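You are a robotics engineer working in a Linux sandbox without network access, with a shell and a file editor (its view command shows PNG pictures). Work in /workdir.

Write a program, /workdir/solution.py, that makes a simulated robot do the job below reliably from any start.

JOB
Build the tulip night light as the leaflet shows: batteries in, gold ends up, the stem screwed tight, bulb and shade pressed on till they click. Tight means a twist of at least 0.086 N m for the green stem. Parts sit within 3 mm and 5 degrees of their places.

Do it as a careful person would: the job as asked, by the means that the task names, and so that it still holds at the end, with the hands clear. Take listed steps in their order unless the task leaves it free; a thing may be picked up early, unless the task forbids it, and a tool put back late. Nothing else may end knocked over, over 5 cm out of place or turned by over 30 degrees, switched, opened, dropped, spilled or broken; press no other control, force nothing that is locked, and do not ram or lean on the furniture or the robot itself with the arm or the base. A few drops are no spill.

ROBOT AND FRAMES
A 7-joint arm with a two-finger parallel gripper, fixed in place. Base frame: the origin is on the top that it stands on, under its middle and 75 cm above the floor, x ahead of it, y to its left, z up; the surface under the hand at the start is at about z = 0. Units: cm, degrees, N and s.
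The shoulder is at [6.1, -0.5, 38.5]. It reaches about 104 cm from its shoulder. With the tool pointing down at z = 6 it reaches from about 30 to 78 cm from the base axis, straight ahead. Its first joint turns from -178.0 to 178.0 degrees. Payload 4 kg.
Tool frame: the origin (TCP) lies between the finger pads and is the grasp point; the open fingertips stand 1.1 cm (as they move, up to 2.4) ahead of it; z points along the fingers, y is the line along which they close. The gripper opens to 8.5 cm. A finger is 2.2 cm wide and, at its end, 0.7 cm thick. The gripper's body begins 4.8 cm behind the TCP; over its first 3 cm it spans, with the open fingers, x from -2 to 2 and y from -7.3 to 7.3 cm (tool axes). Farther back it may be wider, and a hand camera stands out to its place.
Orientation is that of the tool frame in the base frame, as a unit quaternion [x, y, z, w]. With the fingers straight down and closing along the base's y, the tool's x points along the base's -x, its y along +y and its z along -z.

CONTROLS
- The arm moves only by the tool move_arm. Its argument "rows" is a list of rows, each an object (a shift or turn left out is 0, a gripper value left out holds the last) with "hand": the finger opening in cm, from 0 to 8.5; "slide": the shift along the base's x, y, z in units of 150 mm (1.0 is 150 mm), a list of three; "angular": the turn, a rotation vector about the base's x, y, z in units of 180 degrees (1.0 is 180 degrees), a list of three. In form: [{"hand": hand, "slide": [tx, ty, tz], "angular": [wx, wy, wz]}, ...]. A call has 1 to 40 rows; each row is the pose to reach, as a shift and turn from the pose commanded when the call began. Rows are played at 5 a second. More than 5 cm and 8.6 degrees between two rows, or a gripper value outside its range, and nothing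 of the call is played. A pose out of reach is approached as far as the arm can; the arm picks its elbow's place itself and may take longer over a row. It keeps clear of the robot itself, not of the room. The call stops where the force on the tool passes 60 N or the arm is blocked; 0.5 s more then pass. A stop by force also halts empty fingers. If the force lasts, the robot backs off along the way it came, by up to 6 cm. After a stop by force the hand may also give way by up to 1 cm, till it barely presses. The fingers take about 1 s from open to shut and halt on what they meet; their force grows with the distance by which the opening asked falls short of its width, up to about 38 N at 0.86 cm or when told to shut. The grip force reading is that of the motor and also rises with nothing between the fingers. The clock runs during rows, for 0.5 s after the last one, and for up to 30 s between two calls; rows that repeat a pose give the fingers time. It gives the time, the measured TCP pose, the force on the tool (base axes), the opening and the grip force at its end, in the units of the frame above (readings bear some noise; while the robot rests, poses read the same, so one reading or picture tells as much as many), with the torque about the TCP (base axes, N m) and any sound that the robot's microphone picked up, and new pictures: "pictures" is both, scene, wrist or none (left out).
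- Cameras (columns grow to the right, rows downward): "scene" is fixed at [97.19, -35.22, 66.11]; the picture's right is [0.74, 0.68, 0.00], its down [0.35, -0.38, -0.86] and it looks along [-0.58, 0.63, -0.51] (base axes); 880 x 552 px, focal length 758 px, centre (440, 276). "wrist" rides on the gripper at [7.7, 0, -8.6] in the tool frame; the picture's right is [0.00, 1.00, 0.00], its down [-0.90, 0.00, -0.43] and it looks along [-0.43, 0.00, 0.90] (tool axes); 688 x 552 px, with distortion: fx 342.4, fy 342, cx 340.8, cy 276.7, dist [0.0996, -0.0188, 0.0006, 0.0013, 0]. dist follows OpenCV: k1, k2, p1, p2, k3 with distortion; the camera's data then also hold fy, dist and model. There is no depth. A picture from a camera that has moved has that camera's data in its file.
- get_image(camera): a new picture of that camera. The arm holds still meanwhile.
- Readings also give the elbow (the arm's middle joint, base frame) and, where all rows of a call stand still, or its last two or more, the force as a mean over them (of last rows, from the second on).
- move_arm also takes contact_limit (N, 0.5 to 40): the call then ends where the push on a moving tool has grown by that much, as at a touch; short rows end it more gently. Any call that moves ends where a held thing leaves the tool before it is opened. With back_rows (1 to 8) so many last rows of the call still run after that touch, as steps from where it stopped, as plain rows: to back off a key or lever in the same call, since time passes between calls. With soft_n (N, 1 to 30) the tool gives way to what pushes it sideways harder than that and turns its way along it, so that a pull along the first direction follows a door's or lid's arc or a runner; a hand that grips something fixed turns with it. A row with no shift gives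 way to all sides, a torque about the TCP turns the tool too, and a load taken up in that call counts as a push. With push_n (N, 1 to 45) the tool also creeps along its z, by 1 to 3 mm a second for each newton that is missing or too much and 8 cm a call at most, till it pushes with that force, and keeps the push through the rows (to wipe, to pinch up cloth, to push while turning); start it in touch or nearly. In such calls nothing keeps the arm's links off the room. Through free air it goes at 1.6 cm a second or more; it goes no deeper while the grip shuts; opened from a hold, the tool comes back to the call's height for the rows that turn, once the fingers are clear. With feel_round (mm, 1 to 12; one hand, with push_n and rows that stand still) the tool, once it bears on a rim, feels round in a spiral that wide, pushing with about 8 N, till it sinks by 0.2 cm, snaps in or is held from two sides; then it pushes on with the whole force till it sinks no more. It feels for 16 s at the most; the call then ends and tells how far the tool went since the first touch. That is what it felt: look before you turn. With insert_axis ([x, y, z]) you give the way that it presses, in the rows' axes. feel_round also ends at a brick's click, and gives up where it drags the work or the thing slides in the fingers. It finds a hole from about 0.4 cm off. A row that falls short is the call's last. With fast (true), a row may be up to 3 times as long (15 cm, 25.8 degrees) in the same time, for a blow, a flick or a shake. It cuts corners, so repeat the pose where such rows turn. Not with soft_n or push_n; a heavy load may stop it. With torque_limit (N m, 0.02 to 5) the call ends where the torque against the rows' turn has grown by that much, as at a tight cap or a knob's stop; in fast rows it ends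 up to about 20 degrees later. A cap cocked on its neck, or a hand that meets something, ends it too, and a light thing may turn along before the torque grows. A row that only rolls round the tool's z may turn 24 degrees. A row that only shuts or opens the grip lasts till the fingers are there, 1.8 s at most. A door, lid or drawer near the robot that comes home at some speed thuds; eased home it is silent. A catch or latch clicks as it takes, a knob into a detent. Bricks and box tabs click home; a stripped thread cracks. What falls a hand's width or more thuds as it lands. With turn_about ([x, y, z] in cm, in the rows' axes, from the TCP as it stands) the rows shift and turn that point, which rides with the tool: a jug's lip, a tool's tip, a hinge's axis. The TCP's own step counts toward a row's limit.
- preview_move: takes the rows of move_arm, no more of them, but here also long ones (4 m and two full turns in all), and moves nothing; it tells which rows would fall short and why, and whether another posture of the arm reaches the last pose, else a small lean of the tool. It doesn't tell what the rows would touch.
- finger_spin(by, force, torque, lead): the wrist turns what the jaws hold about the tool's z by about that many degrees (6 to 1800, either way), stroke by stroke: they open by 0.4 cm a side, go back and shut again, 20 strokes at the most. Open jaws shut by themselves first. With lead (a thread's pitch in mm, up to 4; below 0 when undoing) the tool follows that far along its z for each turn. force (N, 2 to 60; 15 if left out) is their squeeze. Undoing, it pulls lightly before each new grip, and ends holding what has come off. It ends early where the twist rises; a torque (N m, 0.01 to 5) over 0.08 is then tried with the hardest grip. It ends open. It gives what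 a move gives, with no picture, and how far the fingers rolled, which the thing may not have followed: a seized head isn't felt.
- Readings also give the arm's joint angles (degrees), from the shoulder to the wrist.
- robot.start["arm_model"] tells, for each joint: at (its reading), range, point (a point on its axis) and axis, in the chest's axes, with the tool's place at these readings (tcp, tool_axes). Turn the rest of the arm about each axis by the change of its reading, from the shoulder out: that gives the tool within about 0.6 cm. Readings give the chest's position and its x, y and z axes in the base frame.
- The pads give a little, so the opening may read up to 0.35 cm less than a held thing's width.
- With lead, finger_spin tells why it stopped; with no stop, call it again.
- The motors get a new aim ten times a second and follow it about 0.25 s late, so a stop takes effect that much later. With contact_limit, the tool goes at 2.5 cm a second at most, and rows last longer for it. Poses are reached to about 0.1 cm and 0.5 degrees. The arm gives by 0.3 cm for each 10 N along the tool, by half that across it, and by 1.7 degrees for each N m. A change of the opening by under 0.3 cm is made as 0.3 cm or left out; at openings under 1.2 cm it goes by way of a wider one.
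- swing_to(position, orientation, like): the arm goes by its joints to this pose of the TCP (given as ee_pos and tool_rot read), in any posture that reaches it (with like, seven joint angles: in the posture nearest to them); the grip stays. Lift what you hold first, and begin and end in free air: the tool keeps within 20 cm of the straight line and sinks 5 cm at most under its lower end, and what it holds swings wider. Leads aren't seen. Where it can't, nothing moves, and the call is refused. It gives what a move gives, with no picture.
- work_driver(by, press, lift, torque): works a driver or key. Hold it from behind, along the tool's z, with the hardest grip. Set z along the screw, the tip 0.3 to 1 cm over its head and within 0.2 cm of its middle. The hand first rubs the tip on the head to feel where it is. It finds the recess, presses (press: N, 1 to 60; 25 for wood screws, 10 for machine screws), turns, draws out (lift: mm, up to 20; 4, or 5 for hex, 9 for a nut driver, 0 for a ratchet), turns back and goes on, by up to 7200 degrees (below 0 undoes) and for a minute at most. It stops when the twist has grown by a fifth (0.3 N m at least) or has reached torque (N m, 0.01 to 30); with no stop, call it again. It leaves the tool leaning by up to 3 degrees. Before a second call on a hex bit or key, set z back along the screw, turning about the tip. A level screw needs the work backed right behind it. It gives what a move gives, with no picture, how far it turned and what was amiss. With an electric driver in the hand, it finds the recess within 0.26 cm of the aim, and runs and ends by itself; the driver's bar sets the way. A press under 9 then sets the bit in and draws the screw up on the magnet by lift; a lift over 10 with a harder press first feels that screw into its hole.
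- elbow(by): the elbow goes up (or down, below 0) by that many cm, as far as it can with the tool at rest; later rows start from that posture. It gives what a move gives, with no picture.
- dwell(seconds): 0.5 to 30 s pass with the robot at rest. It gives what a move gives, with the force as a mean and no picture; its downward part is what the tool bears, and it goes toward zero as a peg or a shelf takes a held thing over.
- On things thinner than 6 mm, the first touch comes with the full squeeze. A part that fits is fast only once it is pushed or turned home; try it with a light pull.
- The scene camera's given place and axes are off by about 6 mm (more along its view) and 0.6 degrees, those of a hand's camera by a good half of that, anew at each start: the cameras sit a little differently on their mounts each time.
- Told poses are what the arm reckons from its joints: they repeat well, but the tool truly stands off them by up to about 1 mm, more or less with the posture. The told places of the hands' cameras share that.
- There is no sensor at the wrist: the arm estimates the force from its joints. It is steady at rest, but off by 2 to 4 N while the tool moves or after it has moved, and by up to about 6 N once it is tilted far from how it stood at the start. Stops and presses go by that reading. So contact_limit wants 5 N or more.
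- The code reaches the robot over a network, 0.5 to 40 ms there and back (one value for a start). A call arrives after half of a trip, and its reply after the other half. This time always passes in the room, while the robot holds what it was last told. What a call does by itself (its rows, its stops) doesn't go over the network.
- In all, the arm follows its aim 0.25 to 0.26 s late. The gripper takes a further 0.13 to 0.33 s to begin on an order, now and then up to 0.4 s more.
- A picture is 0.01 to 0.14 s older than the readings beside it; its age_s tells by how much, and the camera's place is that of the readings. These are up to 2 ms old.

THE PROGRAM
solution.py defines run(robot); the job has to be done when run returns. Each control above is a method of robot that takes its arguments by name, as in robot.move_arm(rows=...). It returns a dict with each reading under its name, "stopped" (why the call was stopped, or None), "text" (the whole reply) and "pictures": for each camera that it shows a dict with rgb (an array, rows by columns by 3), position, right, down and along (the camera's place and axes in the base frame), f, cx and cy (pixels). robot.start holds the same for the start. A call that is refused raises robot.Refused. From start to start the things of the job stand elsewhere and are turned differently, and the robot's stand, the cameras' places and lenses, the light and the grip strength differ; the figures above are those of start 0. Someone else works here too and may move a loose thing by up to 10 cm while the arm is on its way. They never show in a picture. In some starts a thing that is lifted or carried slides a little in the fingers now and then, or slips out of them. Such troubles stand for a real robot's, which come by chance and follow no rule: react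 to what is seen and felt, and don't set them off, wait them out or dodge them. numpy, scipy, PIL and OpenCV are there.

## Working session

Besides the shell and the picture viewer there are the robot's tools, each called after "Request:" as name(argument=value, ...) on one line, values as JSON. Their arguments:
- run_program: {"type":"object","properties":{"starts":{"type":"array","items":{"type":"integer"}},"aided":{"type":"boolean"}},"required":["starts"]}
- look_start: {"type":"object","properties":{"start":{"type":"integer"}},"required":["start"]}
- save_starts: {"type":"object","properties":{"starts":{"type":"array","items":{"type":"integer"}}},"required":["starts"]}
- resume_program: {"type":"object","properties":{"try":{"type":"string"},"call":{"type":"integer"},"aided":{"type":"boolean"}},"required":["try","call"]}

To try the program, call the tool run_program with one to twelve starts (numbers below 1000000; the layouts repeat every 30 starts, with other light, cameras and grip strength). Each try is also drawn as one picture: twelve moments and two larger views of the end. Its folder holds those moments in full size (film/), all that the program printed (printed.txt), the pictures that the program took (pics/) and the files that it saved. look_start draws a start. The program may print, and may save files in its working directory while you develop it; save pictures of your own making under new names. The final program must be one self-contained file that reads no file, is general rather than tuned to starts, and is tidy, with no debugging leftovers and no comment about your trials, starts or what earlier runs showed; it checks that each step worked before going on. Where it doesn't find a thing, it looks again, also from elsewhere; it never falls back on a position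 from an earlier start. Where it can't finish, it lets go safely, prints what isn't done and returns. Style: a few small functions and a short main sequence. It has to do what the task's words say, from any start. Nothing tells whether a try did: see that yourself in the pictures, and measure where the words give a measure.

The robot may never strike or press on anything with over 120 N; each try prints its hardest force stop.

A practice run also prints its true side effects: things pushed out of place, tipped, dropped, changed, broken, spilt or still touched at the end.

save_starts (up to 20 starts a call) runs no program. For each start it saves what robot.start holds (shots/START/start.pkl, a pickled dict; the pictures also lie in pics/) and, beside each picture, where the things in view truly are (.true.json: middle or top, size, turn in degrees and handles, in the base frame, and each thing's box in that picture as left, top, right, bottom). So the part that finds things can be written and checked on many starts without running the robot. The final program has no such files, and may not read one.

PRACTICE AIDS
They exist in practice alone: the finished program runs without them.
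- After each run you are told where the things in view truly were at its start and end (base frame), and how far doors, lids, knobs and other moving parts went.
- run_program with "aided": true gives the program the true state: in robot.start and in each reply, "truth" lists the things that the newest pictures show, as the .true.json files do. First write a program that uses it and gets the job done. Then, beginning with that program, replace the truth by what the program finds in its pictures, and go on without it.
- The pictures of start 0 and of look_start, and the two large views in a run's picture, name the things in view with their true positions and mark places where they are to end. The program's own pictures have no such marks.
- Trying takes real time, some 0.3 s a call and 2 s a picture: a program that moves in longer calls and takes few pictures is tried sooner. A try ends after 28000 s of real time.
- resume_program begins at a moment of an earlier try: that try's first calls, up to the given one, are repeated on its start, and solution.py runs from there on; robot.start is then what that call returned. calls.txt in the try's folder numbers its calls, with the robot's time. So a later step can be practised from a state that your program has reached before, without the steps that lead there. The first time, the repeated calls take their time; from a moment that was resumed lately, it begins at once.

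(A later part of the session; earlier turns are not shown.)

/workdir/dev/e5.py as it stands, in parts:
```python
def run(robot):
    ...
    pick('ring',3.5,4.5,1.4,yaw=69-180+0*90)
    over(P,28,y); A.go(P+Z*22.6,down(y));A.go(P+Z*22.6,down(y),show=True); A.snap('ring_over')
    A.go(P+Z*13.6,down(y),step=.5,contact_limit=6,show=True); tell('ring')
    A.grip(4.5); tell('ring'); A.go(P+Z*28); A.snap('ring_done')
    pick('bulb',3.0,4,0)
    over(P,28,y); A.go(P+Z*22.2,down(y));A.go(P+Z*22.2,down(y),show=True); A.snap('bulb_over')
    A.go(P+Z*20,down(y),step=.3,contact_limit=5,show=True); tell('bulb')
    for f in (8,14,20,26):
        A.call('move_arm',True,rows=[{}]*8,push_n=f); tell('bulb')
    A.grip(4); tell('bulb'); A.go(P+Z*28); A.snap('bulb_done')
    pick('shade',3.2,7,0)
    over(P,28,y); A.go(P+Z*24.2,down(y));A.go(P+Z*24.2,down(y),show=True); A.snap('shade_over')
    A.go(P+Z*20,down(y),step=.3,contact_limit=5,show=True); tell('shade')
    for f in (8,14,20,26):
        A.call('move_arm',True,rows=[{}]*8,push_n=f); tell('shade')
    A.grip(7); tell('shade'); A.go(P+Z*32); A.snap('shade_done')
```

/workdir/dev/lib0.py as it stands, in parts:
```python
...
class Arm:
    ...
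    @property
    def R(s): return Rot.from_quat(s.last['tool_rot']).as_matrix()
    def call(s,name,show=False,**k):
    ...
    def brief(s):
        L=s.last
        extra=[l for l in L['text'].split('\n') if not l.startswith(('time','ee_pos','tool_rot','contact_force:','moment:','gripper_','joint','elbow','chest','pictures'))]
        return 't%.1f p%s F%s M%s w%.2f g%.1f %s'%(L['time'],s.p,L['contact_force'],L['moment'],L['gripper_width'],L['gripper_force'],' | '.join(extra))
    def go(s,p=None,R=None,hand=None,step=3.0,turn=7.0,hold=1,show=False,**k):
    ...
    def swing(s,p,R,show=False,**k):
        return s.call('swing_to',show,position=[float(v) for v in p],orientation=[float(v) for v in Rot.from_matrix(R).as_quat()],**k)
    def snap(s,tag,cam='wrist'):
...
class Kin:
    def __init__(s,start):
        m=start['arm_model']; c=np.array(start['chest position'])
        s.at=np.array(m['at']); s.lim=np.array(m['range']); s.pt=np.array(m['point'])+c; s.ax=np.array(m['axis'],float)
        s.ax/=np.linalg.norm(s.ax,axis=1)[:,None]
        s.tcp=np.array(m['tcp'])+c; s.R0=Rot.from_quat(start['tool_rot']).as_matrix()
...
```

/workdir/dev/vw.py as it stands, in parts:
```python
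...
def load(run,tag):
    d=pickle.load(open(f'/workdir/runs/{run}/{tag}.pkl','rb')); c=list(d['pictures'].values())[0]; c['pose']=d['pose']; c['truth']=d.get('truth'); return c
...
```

View /tmp/a.png

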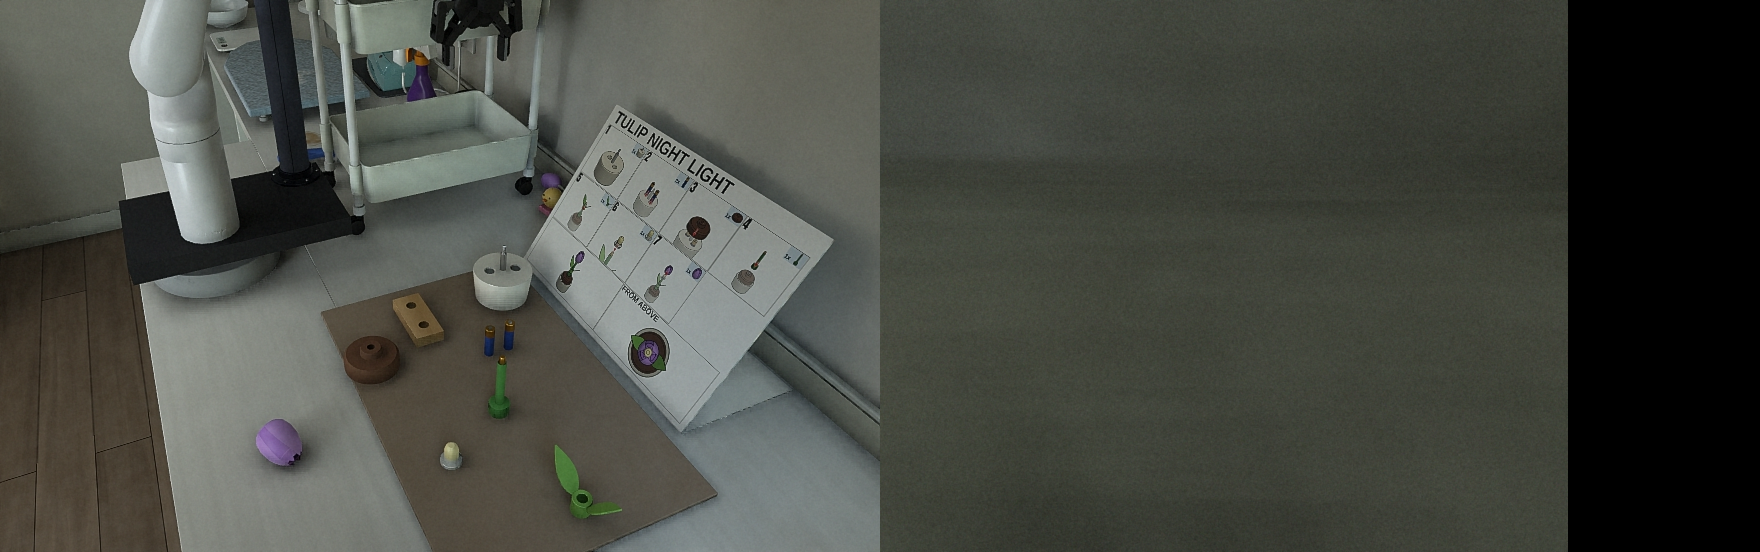

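```bash
mkdir -p /workdir/src && cd /workdir && cat > src/10_shapes.py <<'EOF'
"""Build the tulip night light. Lengths are in cm, angles in degrees, poses are 4 x 4 matrices."""
import itertools
import math
from collections import namedtuple

import cv2
import numpy as np
from scipy.spatial.transform import Rotation

X, Y, Z = np.eye(3)


class Trouble(Exception):
    """A step could not be done."""


# ---------------------------------------------------------------- geometry

def pose(position=(0, 0, 0), rotation=np.eye(3)):
    matrix = np.eye(4)
    matrix[:3, :3], matrix[:3, 3] = rotation, position
    return matrix


def shift(*offset):
    return pose(np.ravel(offset))


def turn(axis, angle=1.0):
    return pose(rotation=Rotation.from_rotvec(np.multiply(axis, angle), degrees=True).as_matrix())


def turn_vector(matrix):
    return Rotation.from_matrix(matrix[:3, :3]).as_rotvec(degrees=True)


def turn_onto(source, target):
    """The shortest turn that takes one unit vector onto another."""
    axis = np.cross(source, target)
    if norm(axis) < 1e-6:
        axis = np.cross(source, X if abs(source[0]) < 0.9 else Y)
    return turn(axis / norm(axis), angle_between(source, target))


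def about(point, rotation):
    return shift(point) @ rotation @ shift(-np.asarray(point))


def inverse(matrix):
    return np.linalg.inv(matrix)


def moved(matrix, points):
    return np.asarray(points) @ matrix[:3, :3].T + matrix[:3, 3]


def norm(vectors):
    return np.linalg.norm(vectors, axis=-1)


def angle_between(a, b):
    return math.degrees(math.acos(np.clip(np.dot(a, b) / norm(a) / norm(b), -1, 1)))


def heading(vector):
    return math.degrees(math.atan2(vector[1], vector[0]))


def tilt(matrix):
    return angle_between(matrix[:3, 2], Z)


def ramp(value, low, high):
    return np.clip((value - low) / (high - low), 0, 1)


# ---------------------------------------------------------------- the kit

def lathe(*profile, x=0.0):
    """Surface points of a convex body of revolution, from (radius, height) pairs."""
    outline = np.array([(0, profile[0][1]), *profile, (0, profile[-1][1])], float)
    points = []
    for a, b in zip(outline, outline[1:]):
        for radius, z in np.linspace(a, b, int(norm(b - a) / 1.2) + 1, endpoint=False):
            angles = np.linspace(0, 2 * np.pi, 8 * math.ceil(2.5 * radius ** 0.5) or 1, endpoint=False)
            points += [(x + radius * math.cos(t), radius * math.sin(t), z) for t in angles]
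    return np.array(points)


def leaf(side):
    root, tip, face = np.array([1.15 * side, 0, 1.75]), np.array([5.2 * side, 0, 6.3]), np.array([-0.75 * side, 0, 0.67])
    widths = [0.25, 0.72, 1.04, 1.23, 1.3, 1.25, 1.1, 0.86, 0.5, 0.03]
    return np.array([middle + across * width * Y + depth * face
                     for middle, width in zip(np.linspace(root, tip, len(widths)), widths)
                     for across in (-1, 0, 1) for depth in (-0.1, 0.1)])


def box(low, high, step=100.0):
    return np.array(list(itertools.product(*[np.linspace(a, b, int((b - a) / step) + 2) for a, b in zip(low, high)])))


HOLE_OFFSET = 2.15
POT_TOP = 5.2

# Each thing as convex pieces of one colour each. Its origin is the middle of its foot, z runs along its axis.
SHAPES = {
    "pot": [("hole", lathe((0.76, POT_TOP - 0.1), x=HOLE_OFFSET)), ("hole", lathe((0.76, POT_TOP - 0.1), x=-HOLE_OFFSET)),
            ("cream", lathe((3.9, 0), (4.5, POT_TOP - 0.1), (4.4, POT_TOP))),
            (None, lathe((0.5, POT_TOP), (0.5, 8.3), (0.25, 9.7)))],
    "battery": [("blue", lathe((0.7, 0), (0.7, 3.45))), ("gold", lathe((0.7, 3.45), (0.7, 4.87)))],
    "cover": [("brown", lathe((4, 0), (4, 1.9), (1.5, 2.3))), ("brown", lathe((1.5, 2.3), (1.5, 3.4)))],
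    "stem": [("green", lathe((1.4, 0), (1.4, 1.6), (0.6, 1.8))), ("green", lathe((0.6, 1.8), (0.6, 9))),
             ("gold", lathe((0.4, 9), (0.4, 9.9), (0.3, 10)))],
    "ring": [("green", lathe((1.2, 0), (1.2, 2.2))), ("green", leaf(1)), ("green", leaf(-1))],
    "bulb": [("yellow", lathe((0.9, 1), (0.9, 2.3), (0.72, 2.75), (0.4, 3))),
             ("white", lathe((0.9, 0.5), (0.9, 1))), ("white", lathe((1.4, 0), (1.4, 0.5)))],
    "shade": [("purple", lathe((1.5, 0), (2.05, 0.75), (2.3, 1.8), (2.2, 2.9), (1.8, 4), (1.1, 4.95)))],
    "stand": [("wood", box((-5, -2.2, 0), (5, 2.2, 1.8), 1.2))],
}
MAT = np.array([26, 17, 0.6])  # half length, half width, thickness


def finger_tip(opening):
    """How far ahead of the TCP the fingertips are: the linkage swings them on an arc."""
    return math.sqrt(5.715 ** 2 - (opening / 2 - 0.55) ** 2) - 3.28


def hand_boxes(opening):
    """The hand's half with y > 0 as (low, high) boxes: pad, finger, links, palm, then the parts behind the camera."""
    half, tip = opening / 2, finger_tip(opening)
    return np.array([[(-1.1, half, tip - 3.75), (1.1, half + 0.7, tip)],
                     [(-1.0, half + 0.5, tip - 3.75), (1.0, half + 1.35, tip - 0.6)],
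                     [(-2, half + 0.05, -4.8), (2, 5 + 0.55 * half, tip - 3.75)],
                     [(-2.1, 0, -9.3), (2.1, 7.3, -4.8)],
                     [(-3.8, 0, -26), (3.8, 3.8, -9.3)], [(-4.8, 0, -36), (4.8, 4.8, -26)],
                     [(-5.8, 0, -12), (9.7, 2.1, -8.2)], [(3.5, 0, -16.6), (7.8, 4.6, -14)]])


def box_corners(boxes):
    """The corners of such boxes and of their mirror images."""
    corners = np.where(box((0, 0, 0), (1, 1, 1))[None] > 0, boxes[:, 1:], boxes[:, :1])
    return np.concatenate([corners, corners * [1, -1, 1]])


class Thing:
    """A part of the kit. Its pose is None while it isn't known."""

    def __init__(self, kind, at=None):
        self.kind, self.pose, self.pieces = kind, at, list(SHAPES[kind])

    def points(self):
        return np.vstack([points for _, points in self.pieces])

    def middle(self):
        return moved(self.pose, self.points().mean(0))

EOF
cat > src/20_arm.py <<'EOF'

# ---------------------------------------------------------------- the arm

DOWN = turn(X, 180)  # fingers down, camera on the side away from the robot


class Arm:
    """The robot's controls in terms of absolute tool poses."""

    def __init__(self, robot):
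        self.robot, self.state = robot, robot.start
        self.aim = self.tool
        self.opening = 8.5
        model = robot.start["arm_model"]
        joints = np.add(model["point"], robot.start["chest position"])
        self.shoulder = np.array([joints[0, 0], joints[0, 1], joints[1, 2]])
        self.upper, self.lower = norm(joints[3] - joints[1]), norm(joints[5] - joints[3])
        self.hand = norm(np.subtract(model["tcp"], model["point"][5]))
        self.span = (26.0, self.upper + self.lower - 1.0)

    @property
    def tool(self):
        return pose(self.state["ee_pos"], Rotation.from_quat(self.state["tool_rot"]).as_matrix())

    @property
    def width(self):
        return self.state["gripper_width"]

    def call(self, control, **arguments):
        try:
            self.state = getattr(self.robot, control)(**arguments)
        except self.robot.Refused as refusal:
            raise Trouble(f"{control} was refused: {refusal}") from None
        off = inverse(self.aim) @ self.tool
        if self.state["stopped"] or norm(off[:3, 3]) > 0.25 or norm(turn_vector(off)) > 1.5:
            self.aim = self.tool
        return self.state

    def rows(self, path):
        return [{"slide": list((tool[:3, 3] - self.aim[:3, 3]) / 15),
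                 "angular": list(turn_vector(tool @ inverse(self.aim)) / 180)} for tool in path]

    def follow(self, path, opening=None, **options):
        """Run along a list of poses; False if the arm stopped on the way."""
        path = list(path) + [path[-1]]
        for first in range(0, len(path), 40):
            rows = self.rows(path[first:first + 40])
            if opening is not None:
                self.opening = rows[0]["hand"] = opening
            self.aim = path[first:first + 40][-1]
            if self.call("move_arm", rows=rows, **options)["stopped"]:
                return False
        return norm(self.tool[:3, 3] - path[-1][:3, 3]) < 0.5

    def line(self, goal, step=3.0, **options):
        return self.follow(straight(self.aim, goal, step), **options)

    def grip(self, opening):
        self.opening = opening
        self.call("move_arm", rows=[{"hand": opening}, {}])

    def can_follow(self, path):
        sparse = path[len(path) - 1::-(len(path) // 40 + 1)][::-1]
        try:
            return "would fall short" not in self.robot.preview_move(rows=self.rows(sparse))["text"]
        except self.robot.Refused:
            return False

    def swing(self, goal, swivel=0.0):
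        """Go to a pose by the joints, ending with the elbow up."""
        bearing, upper, elbow, wrist = self.posture(goal)
        like = [bearing, upper, swivel, elbow, 0.0, wrist, -self.unfold(goal)[5]]
        self.aim = goal
        self.call("swing_to", position=list(goal[:3, 3]), like=[float(angle) for angle in like],
                  orientation=list(Rotation.from_matrix(goal[:3, :3]).as_quat()))

    def wrist(self, tool):
        return tool[:3, 3] - self.hand * tool[:3, 2] - self.shoulder

    def posture(self, tool):
        """The arm's bearing, the upper arm's lean and the bends of elbow and wrist, with the elbow up."""
        wrist = self.wrist(tool)
        span = np.clip(norm(wrist), *self.span)
        inner = [math.degrees(math.acos((a * a + span * span - b * b) / (2 * a * span)))
                 for a, b in ((self.upper, self.lower), (self.lower, self.upper))]
        bearing, lean = heading(wrist), angle_between(wrist, Z)
        forearm = (turn(Z, bearing) @ turn(Y, lean + inner[1]))[:3, 2]
        return bearing, lean - inner[0], sum(inner), angle_between(forearm, tool[:3, 2])

    def unfold(self, tool):
        """A pose as bearing, radius, height, two leans and roll; blending these never winds the wrist up."""
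        offset = tool[:3, 3] - self.shoulder
        local = turn(Z, -heading(offset)) @ tool
        lean = turn_onto(-Z, local[:3, 2])
        roll = turn_vector(inverse(lean @ DOWN) @ local)[2]
        return np.array([heading(offset), norm(offset[:2]), tool[2, 3], *turn_vector(lean)[:2], roll])

    def fold(self, numbers):
        bearing, radius, height, lean_x, lean_y, roll = numbers
        return (shift(*self.shoulder[:2], height) @ turn(Z, bearing) @ shift(radius, 0, 0)
                @ turn([lean_x, lean_y, 0]) @ DOWN @ turn(Z, roll))

    def within_reach(self, tool):
        """The pose, drawn in or pushed out level as far as the arm's reach needs."""
        wrist = self.wrist(tool)
        low, high = (math.sqrt(max(span ** 2 - wrist[2] ** 2, 1)) for span in self.span)
        radius = norm(wrist[:2])
        return shift(*wrist[:2] * (np.clip(radius, low, high) / radius - 1), 0) @ tool

    def strain(self, tool):
        """How awkward a pose is for the arm: 0 is easy, infinite is out of reach."""
        span = norm(self.wrist(tool))
        if not self.span[0] <= span <= self.span[1]:
            return math.inf
        roll, bend = abs(self.unfold(tool)[5]), self.posture(tool)[3]
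        if roll > 150 or bend > 110:
            return math.inf
        return (roll / 110) ** 4 + (bend / 100) ** 6 + ramp(span, self.span[1] - 2, self.span[1])

    def arc(self, start, goal):
        a, b = self.unfold(start), self.unfold(goal)
        corners = [self.within_reach(self.fold(numbers)) for numbers in np.linspace(a, b, 25)]
        steps = np.cumsum([0] + [rows_between(p, q, 4.0) for p, q in zip(corners, corners[1:])])
        shares = np.interp(np.linspace(0, steps[-1], math.ceil(steps[-1]) + 1)[1:], steps, np.linspace(0, 1, 25))
        return [self.within_reach(self.fold(a + (b - a) * share)) for share in shares]

    def route(self, start, goal, height):
        """Up to a travelling height, over, and down to the goal."""
        raised = [shift(0, 0, max(0, height - tool[2, 3])) @ tool for tool in (start, goal)]
        legs = [start, *raised, goal]
        return [tool for a, b in zip(legs, legs[1:]) for tool in self.arc(a, b)] + [goal]


def rows_between(a, b, step):
    return max(norm(b[:3, 3] - a[:3, 3]) / step, norm(turn_vector(b @ inverse(a))) / 7.5)


def straight(start, goal, step):
    count = max(1, math.ceil(rows_between(start, goal, step)))
    offset, rotation = goal[:3, 3] - start[:3, 3], turn_vector(goal @ inverse(start))
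    return [pose(start[:3, 3] + offset * share, (turn(rotation, share) @ start)[:3, :3])
            for share in np.linspace(0, 1, count + 1)[1:]]

EOF
cat > src/30_vision.py <<'EOF'

# ---------------------------------------------------------------- pictures

# Hue and half its range, then the ranges of saturation and brightness, in white-balanced log colour ratios.
COLOURS = {
    "blue": (-126, 22, (0.4, 9), (0.03, 9)), "gold": (68, 16, (0.6, 9), (0.05, 9)),
    "green": (124, 24, (0.35, 9), (0.03, 9)), "purple": (-62, 28, (0.25, 9), (0.05, 9)),
    "brown": (35, 15, (0.3, 0.9), (0.04, 0.7)), "yellow": (83, 20, (0.14, 0.55), (0.25, 9)),
    "wood": (61, 9, (0.35, 0.8), (0.2, 9)), "mat": (48, 28, (0.1, 0.32), (0.15, 0.8)),
    "cream": (0, 999, (-9, 0.16), (0.5, 9)), "white": (0, 999, (-9, 0.16), (0.4, 9)),
    "black": (0, 999, (-9, 9), (-9, 0.35)),
}


class Camera:
    """What is learnt about a camera in the run: its colour cast and how it sits off its told place."""

    def __init__(self):
        self.white, self.mount = None, np.eye(4)


class View:
    """A picture with its camera; for the wrist camera also the hand's pose and opening."""

    def __init__(self, picture, camera, tool=None, width=None):
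        self.camera, self.tool, self.width = camera, tool, width
        self.told = pose(picture["position"], np.column_stack([picture[k] for k in ("right", "down", "along")]))
        self.focal = np.array([picture["f"], picture.get("fy", picture["f"])])
        self.centre = np.array([picture["cx"], picture["cy"]])
        self.distortion = np.array(picture.get("dist", np.zeros(5)), float)
        raw = picture["rgb"].astype(np.float32)
        sample = raw[::4, ::4].reshape(-1, 3)
        white = np.median(sample[sample.sum(1) >= np.percentile(sample.sum(1), 65)], axis=0)
        if camera.white is None:
            camera.white = white / white.mean()
        self.rgb = (raw + 2) / (camera.white * white.mean()).astype(np.float32)
        self.size = np.array(raw.shape[1::-1])
        self.matches = {}

    @property
    def pose(self):
        return self.told @ self.camera.mount

    def project(self, points):
        camera = self.pose
        local = (points - camera[:3, 3]) @ camera[:3, :3]
        depth = np.maximum(local[..., 2], 0.5)
        x, y = local[..., 0] / depth, local[..., 1] / depth
        k1, k2, p1, p2, _ = self.distortion
        r2 = np.minimum(x * x + y * y, 4)
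        gain = 1 + k1 * r2 + k2 * r2 * r2 + 2 * np.clip(p1 * y + p2 * x, -0.01, 0.01)
        return np.stack([x * gain + p2 * r2, y * gain + p1 * r2], -1) * self.focal + self.centre

    def on_level(self, pixels, height):
        """Where the rays of these pixels meet a level plane."""
        flat = cv2.undistortPoints(((pixels - self.centre) / self.focal)[:, None], np.eye(3), self.distortion)[:, 0]
        rays = np.c_[flat, np.ones(len(flat))] @ self.pose[:3, :3].T
        return self.pose[:3, 3] + rays * (height - self.pose[2, 3]) / np.minimum(rays[:, 2:], -1e-3)

    def match(self, colour):
        """How well each pixel has a colour, from 0 to 1."""
        if colour not in self.matches:
            self.matches[colour] = self.holes() if colour == "hole" else self.coloured(*COLOURS[colour])
        return self.matches[colour]

    def coloured(self, hue, spread, saturation, brightness):
        smooth = cv2.GaussianBlur(self.rgb, (0, 0), 0.7)
        red, green, blue = cv2.split(np.log(smooth))
        strength, shade = cv2.cartToPolar(red - green, green - blue, angleInDegrees=True)
        light = (smooth[..., 0] + smooth[..., 1] + smooth[..., 2]) / 3
        match = ramp(np.abs((shade - hue + 180) % 360 - 180), 1.25 * spread, 0.75 * spread)
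        for value, (low, high) in ((strength, saturation), (light, brightness)):
            match *= ramp(value, low - 0.15 * abs(low), low + 0.15 * abs(low)) * ramp(value, 1.15 * high, 0.85 * high)
        return match

    def holes(self):
        """Dark spots within bright surroundings."""
        light = cv2.GaussianBlur(self.rgb[..., 1], (0, 0), 0.7)
        size = 2 * int(1.4 * self.focal[0] / max(self.pose[2, 3] - POT_TOP, 10)) + 1
        around = cv2.morphologyEx(light, cv2.MORPH_CLOSE, np.ones((size, size), np.uint8))
        return ramp(light / around, 0.85, 0.6) * ramp(around, 0.5, 0.7)


def sample(image, pixels, outside=0.0):
    """The image's values at an array of sub-pixel places."""
    flat = pixels.reshape(-1, 2).astype(np.float32)
    grid = np.resize(flat, (len(flat) // 1024 + 1, min(1024, len(flat) + 1), 2))
    values = cv2.remap(image, grid, None, cv2.INTER_LINEAR, borderValue=outside)
    return values.reshape(-1, *image.shape[2:])[:len(flat)].reshape(*pixels.shape[:-1], *image.shape[2:])


def paint(image, pixels, value):
    hull = cv2.convexHull(np.clip(pixels, -4000, 4000).astype(np.float32))
    cv2.fillConvexPoly(image, np.round(hull * 16).astype(np.int32), value, shift=4)


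def find_mat(views, shoulder):
    """The mat's pose: y points from the robot's side to the wall, x along the mat."""
    cell = 0.5
    xs, ys = np.arange(-30, 130, cell), np.arange(-80, 80, cell)
    ground = np.stack([*np.meshgrid(xs, ys), np.full((len(ys), len(xs)), MAT[2])], -1)
    votes = []
    for view in views:
        free = 1 - view.match("black") * (1 - view.match("mat"))
        votes.append(sample(view.match("mat") - 0.5 * free, view.project(ground)))
    evidence = np.mean(votes, axis=0).astype(np.float32)
    offsets = np.stack([*np.meshgrid(*[np.arange(-40, 40.1, cell)] * 2)], -1)

    def best_at(angle):
        outside = (np.abs(offsets @ turn(Z, angle)[:2, :2]) - MAT[:2]).max(-1)
        kernel = np.where(outside < -4, 0.2, np.clip(-outside / cell * 2, -1, 1)) * (outside < 4)
        scores = cv2.filter2D(evidence, -1, (2 * kernel / np.abs(kernel).sum()).astype(np.float32),
                              borderType=cv2.BORDER_CONSTANT)
        _, score, _, (column, row) = cv2.minMaxLoc(scores)
        return score, angle, xs[column], ys[row]

    coarse = max(best_at(angle) for angle in range(0, 180, 4))[1]
    score, angle, x, y = max(best_at(coarse + step) for step in np.arange(-3, 3.1, 0.5))
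    mat = shift(x, y, 0) @ turn(Z, angle)
    if moved(inverse(mat), shoulder)[1] > 0:
        mat = mat @ turn(Z, 180)
    return mat, score

EOF
cat > dev/t_mat.py <<'EOF'
import sys,os,json,pickle,time,glob
exec(''.join(open(f).read() for f in sorted(glob.glob('/workdir/src/[123]*.py'))))
M={}
for s in sorted(map(int,os.listdir('shots'))):
    for x in json.load(open(f'shots/{s}/pics/000_scene.true.json'))['things']:
        if x['name'].endswith('mat'): M[s%30]=x
for s in sorted(map(int,os.listdir('shots'))):
    d=pickle.load(open(f'shots/{s}/start.pkl','rb'))
    t=time.time(); v=View(d['pictures']['scene'],Camera()); mat,sc=find_mat([v],np.array([6,0,38.]))
    m=M.get(s%30)
    print(s,'%.2f'%sc, ((mat[:2,3]-m['centre'][:2]).round(1),round(heading(mat[:,0])-m['yaw'],1)) if m else ('abs',mat[:2,3],round(heading(mat[:,0]))),end=' | ')
print(time.time()-t)
EOF
python3 dev/t_mat.py | sed 's/array//g'
```

```text
0 0.74 ('abs', ([49. , 27.5]), 0) | 1 0.82 ('abs', ([ 53.5, -13. ]), -45) | 2 0.73 (([-0.1, -0.8]), 0.0) | 3 0.69 (([ 0.5, -2. ]), 0.0) | 4 0.77 (([-1.4,  1.2]), -0.5) | 5 0.73 (([-0.9, -0.9]), 1.0) | 6 0.71 (([ 0.4, -2.4]), 0.0) | 7 0.78 ('abs', ([ 59.5, -21.5]), -44) | 8 0.82 (([-0.9, -0.4]), -0.0) | 9 0.75 (([-1.3, -1.5]), 0.5) | 10 0.70 (([0.7, 0. ]), 0.0) | 11 0.77 (([0.5, 0.5]), -0.5) | 12 0.76 (([ 0.2, -0.6]), -0.0) | 13 0.84 (([ 0.7, -1.5]), -0.0) | 14 0.84 (([ 0.2, -1.9]), -0.0) | 15 0.75 (([0., 1.]), 0.0) | 16 0.78 (([-0.9,  0.1]), -0.5) | 17 0.81 (([0.1, 0.6]), -0.0) | 18 0.77 ('abs', ([62.5, 30.5]), 0) | 19 0.84 (([-0.8,  0.6]), 1.0) | 20 0.83 (([-0.5, -1. ]), 0.0) | 21 0.73 (([ 1.5, -0.4]), 0.0) | 22 0.78 ('abs', ([ 50., -10.]), -46) | 23 0.73 ('abs', ([ 48.5, -10. ]), -47) | 24 0.83 ('abs', ([48., 29.]), 0) | 25 0.83 (([ 0.9, -1.6]), -0.0) | 26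 0.77 ('abs', ([ 61.5, -19. ]), -45) | 27 0.76 (([-0.4,  0.9]), -0.5) | 28 0.85 (([1., 0.]), 0.5) | 29 0.70 ('abs', ([ 51.5, -12. ]), -45) | 33 0.72 (([-1.5, -0.5]), -0.5) | 34 0.81 (([0.6, 0.7]), -1.0) | 38 0.82 (([0.1, 0.6]), -0.0) | 43 0.78 (([ 0.2, -2.5]), -0.0) | 44 0.84 (([1.2, 0.1]), -0.5) | 46 0.73 (([-0.4, -0.9]), -0.0) | 47 0.80 (([0.1, 0.1]), -0.0) | 49 0.78 (([-0.8,  2.1]), -0.0) | 55 0.77 (([-0.1, -1.1]), -0.0) | 56 0.77 ('abs', ([ 60. , -21.5]), -44) | 59 0.75 ('abs', ([ 51. , -10.5]), -46) | 63 0.68 (([ 1. , -0.5]), 0.0) | 68 0.83 (([ 0.1, -0.4]), -0.0) | 73 0.83 (([0.2, 1.5]), -0.5) | 74 0.81 (([-0.8, -1.4]), -0.0) | 86 0.83 ('abs', ([ 60.5, -19.5]), -45) | 89 0.78 ('abs', ([ 49., -10.]), -45) | 94 0.77 (([-0.9,  0.2]), -0.5) | 98 0.86 (([-0.4,  0.1]), 0.5) | 116 0.77 ('abs', ([ 61. , -20.5]), -44) | 0.5506720542907715
```

```bash
cd /workdir && ls . src dev runs shots && cat src/10_shapes.py
```

```text
.:
dev
pics
runs
shots
solution.py
src
start0

dev:
col.py
e1.py
e2.py
e3.py
e4.py
e5.py
lib0.py
rect.py
t_mat.py
vw.py

runs:
003_start33
005_start0
006_start0
007_start0
008_start27
008_start5
009_start27
010_start27

shots:
0
1
10
11
116
12
13
14
15
16
17
18
19
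2
20
21
22
23
24
25
26
27
28
29
3
33
34
38
4
43
44
46
47
49
5
55
56
59
6
63
68
7
73
74
8
86
89
9
94
98

src:
10_shapes.py
20_arm.py
30_vision.py
"""Build the tulip night light. Lengths are in cm, angles in degrees, poses are 4 x 4 matrices."""
import itertools
import math
from collections import namedtuple

import cv2
import numpy as np
from scipy.spatial.transform import Rotation

X, Y, Z = np.eye(3)


class Trouble(Exception):
    """A step could not be done."""


# ---------------------------------------------------------------- geometry

def pose(position=(0, 0, 0), rotation=np.eye(3)):
    matrix = np.eye(4)
    matrix[:3, :3], matrix[:3, 3] = rotation, position
    return matrix


def shift(*offset):
    return pose(np.ravel(offset))


def turn(axis, angle=1.0):
    return pose(rotation=Rotation.from_rotvec(np.multiply(axis, angle), degrees=True).as_matrix())


def turn_vector(matrix):
    return Rotation.from_matrix(matrix[:3, :3]).as_rotvec(degrees=True)


def turn_onto(source, target):
    """The shortest turn that takes one unit vector onto another."""
    axis = np.cross(source, target)
    if norm(axis) < 1e-6:
        axis = np.cross(source, X if abs(source[0]) < 0.9 else Y)
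    return turn(axis / norm(axis), angle_between(source, target))


def about(point, rotation):
    return shift(point) @ rotation @ shift(-np.asarray(point))


def inverse(matrix):
    return np.linalg.inv(matrix)


def moved(matrix, points):
    return np.asarray(points) @ matrix[:3, :3].T + matrix[:3, 3]


def norm(vectors):
    return np.linalg.norm(vectors, axis=-1)


def angle_between(a, b):
    return math.degrees(math.acos(np.clip(np.dot(a, b) / norm(a) / norm(b), -1, 1)))


def heading(vector):
    return math.degrees(math.atan2(vector[1], vector[0]))


def tilt(matrix):
    return angle_between(matrix[:3, 2], Z)


def ramp(value, low, high):
    return np.clip((value - low) / (high - low), 0, 1)


# ---------------------------------------------------------------- the kit

def lathe(*profile, x=0.0):
    """Surface points of a convex body of revolution, from (radius, height) pairs."""
    outline = np.array([(0, profile[0][1]), *profile, (0, profile[-1][1])], float)
    points = []
    for a, b in zip(outline, outline[1:]):
        for radius, z in np.linspace(a, b, int(norm(b - a) / 1.2) + 1, endpoint=False):
            angles = np.linspace(0, 2 * np.pi, 8 * math.ceil(2.5 * radius ** 0.5) or 1, endpoint=False)
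            points += [(x + radius * math.cos(t), radius * math.sin(t), z) for t in angles]
    return np.array(points)


def leaf(side):
    root, tip, face = np.array([1.15 * side, 0, 1.75]), np.array([5.2 * side, 0, 6.3]), np.array([-0.75 * side, 0, 0.67])
    widths = [0.25, 0.72, 1.04, 1.23, 1.3, 1.25, 1.1, 0.86, 0.5, 0.03]
    return np.array([middle + across * width * Y + depth * face
                     for middle, width in zip(np.linspace(root, tip, len(widths)), widths)
                     for across in (-1, 0, 1) for depth in (-0.1, 0.1)])


def box(low, high, step=100.0):
    return np.array(list(itertools.product(*[np.linspace(a, b, int((b - a) / step) + 2) for a, b in zip(low, high)])))


HOLE_OFFSET = 2.15
POT_TOP = 5.2

# Each thing as convex pieces of one colour each. Its origin is the middle of its foot, z runs along its axis.
SHAPES = {
    "pot": [("hole", lathe((0.76, POT_TOP - 0.1), x=HOLE_OFFSET)), ("hole", lathe((0.76, POT_TOP - 0.1), x=-HOLE_OFFSET)),
            ("cream", lathe((3.9, 0), (4.5, POT_TOP - 0.1), (4.4, POT_TOP))),
            (None, lathe((0.5, POT_TOP), (0.5, 8.3), (0.25, 9.7)))],
    "battery": [("blue", lathe((0.7, 0), (0.7, 3.45))), ("gold", lathe((0.7, 3.45), (0.7, 4.87)))],
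    "cover": [("brown", lathe((4, 0), (4, 1.9), (1.5, 2.3))), ("brown", lathe((1.5, 2.3), (1.5, 3.4)))],
    "stem": [("green", lathe((1.4, 0), (1.4, 1.6), (0.6, 1.8))), ("green", lathe((0.6, 1.8), (0.6, 9))),
             ("gold", lathe((0.4, 9), (0.4, 9.9), (0.3, 10)))],
    "ring": [("green", lathe((1.2, 0), (1.2, 2.2))), ("green", leaf(1)), ("green", leaf(-1))],
    "bulb": [("yellow", lathe((0.9, 1), (0.9, 2.3), (0.72, 2.75), (0.4, 3))),
             ("white", lathe((0.9, 0.5), (0.9, 1))), ("white", lathe((1.4, 0), (1.4, 0.5)))],
    "shade": [("purple", lathe((1.5, 0), (2.05, 0.75), (2.3, 1.8), (2.2, 2.9), (1.8, 4), (1.1, 4.95)))],
    "stand": [("wood", box((-5, -2.2, 0), (5, 2.2, 1.8), 1.2))],
}
MAT = np.array([26, 17, 0.6])  # half length, half width, thickness


def finger_tip(opening):
    """How far ahead of the TCP the fingertips are: the linkage swings them on an arc."""
    return math.sqrt(5.715 ** 2 - (opening / 2 - 0.55) ** 2) - 3.28


def hand_boxes(opening):
    """The hand's half with y > 0 as (low, high) boxes: pad, finger, links, palm, then the parts behind the camera."""
    half, tip = opening / 2, finger_tip(opening)
    return np.array([[(-1.1, half, tip - 3.75), (1.1, half + 0.7, tip)],
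                     [(-1.0, half + 0.5, tip - 3.75), (1.0, half + 1.35, tip - 0.6)],
                     [(-2, half + 0.05, -4.8), (2, 5 + 0.55 * half, tip - 3.75)],
                     [(-2.1, 0, -9.3), (2.1, 7.3, -4.8)],
                     [(-3.8, 0, -26), (3.8, 3.8, -9.3)], [(-4.8, 0, -36), (4.8, 4.8, -26)],
                     [(-5.8, 0, -12), (9.7, 2.1, -8.2)], [(3.5, 0, -16.6), (7.8, 4.6, -14)]])


def box_corners(boxes):
    """The corners of such boxes and of their mirror images."""
    corners = np.where(box((0, 0, 0), (1, 1, 1))[None] > 0, boxes[:, 1:], boxes[:, :1])
    return np.concatenate([corners, corners * [1, -1, 1]])


class Thing:
    """A part of the kit. Its pose is None while it isn't known."""

    def __init__(self, kind, at=None):
        self.kind, self.pose, self.pieces = kind, at, list(SHAPES[kind])

    def points(self):
        return np.vstack([points for _, points in self.pieces])

    def middle(self):
        return moved(self.pose, self.points().mean(0))
```

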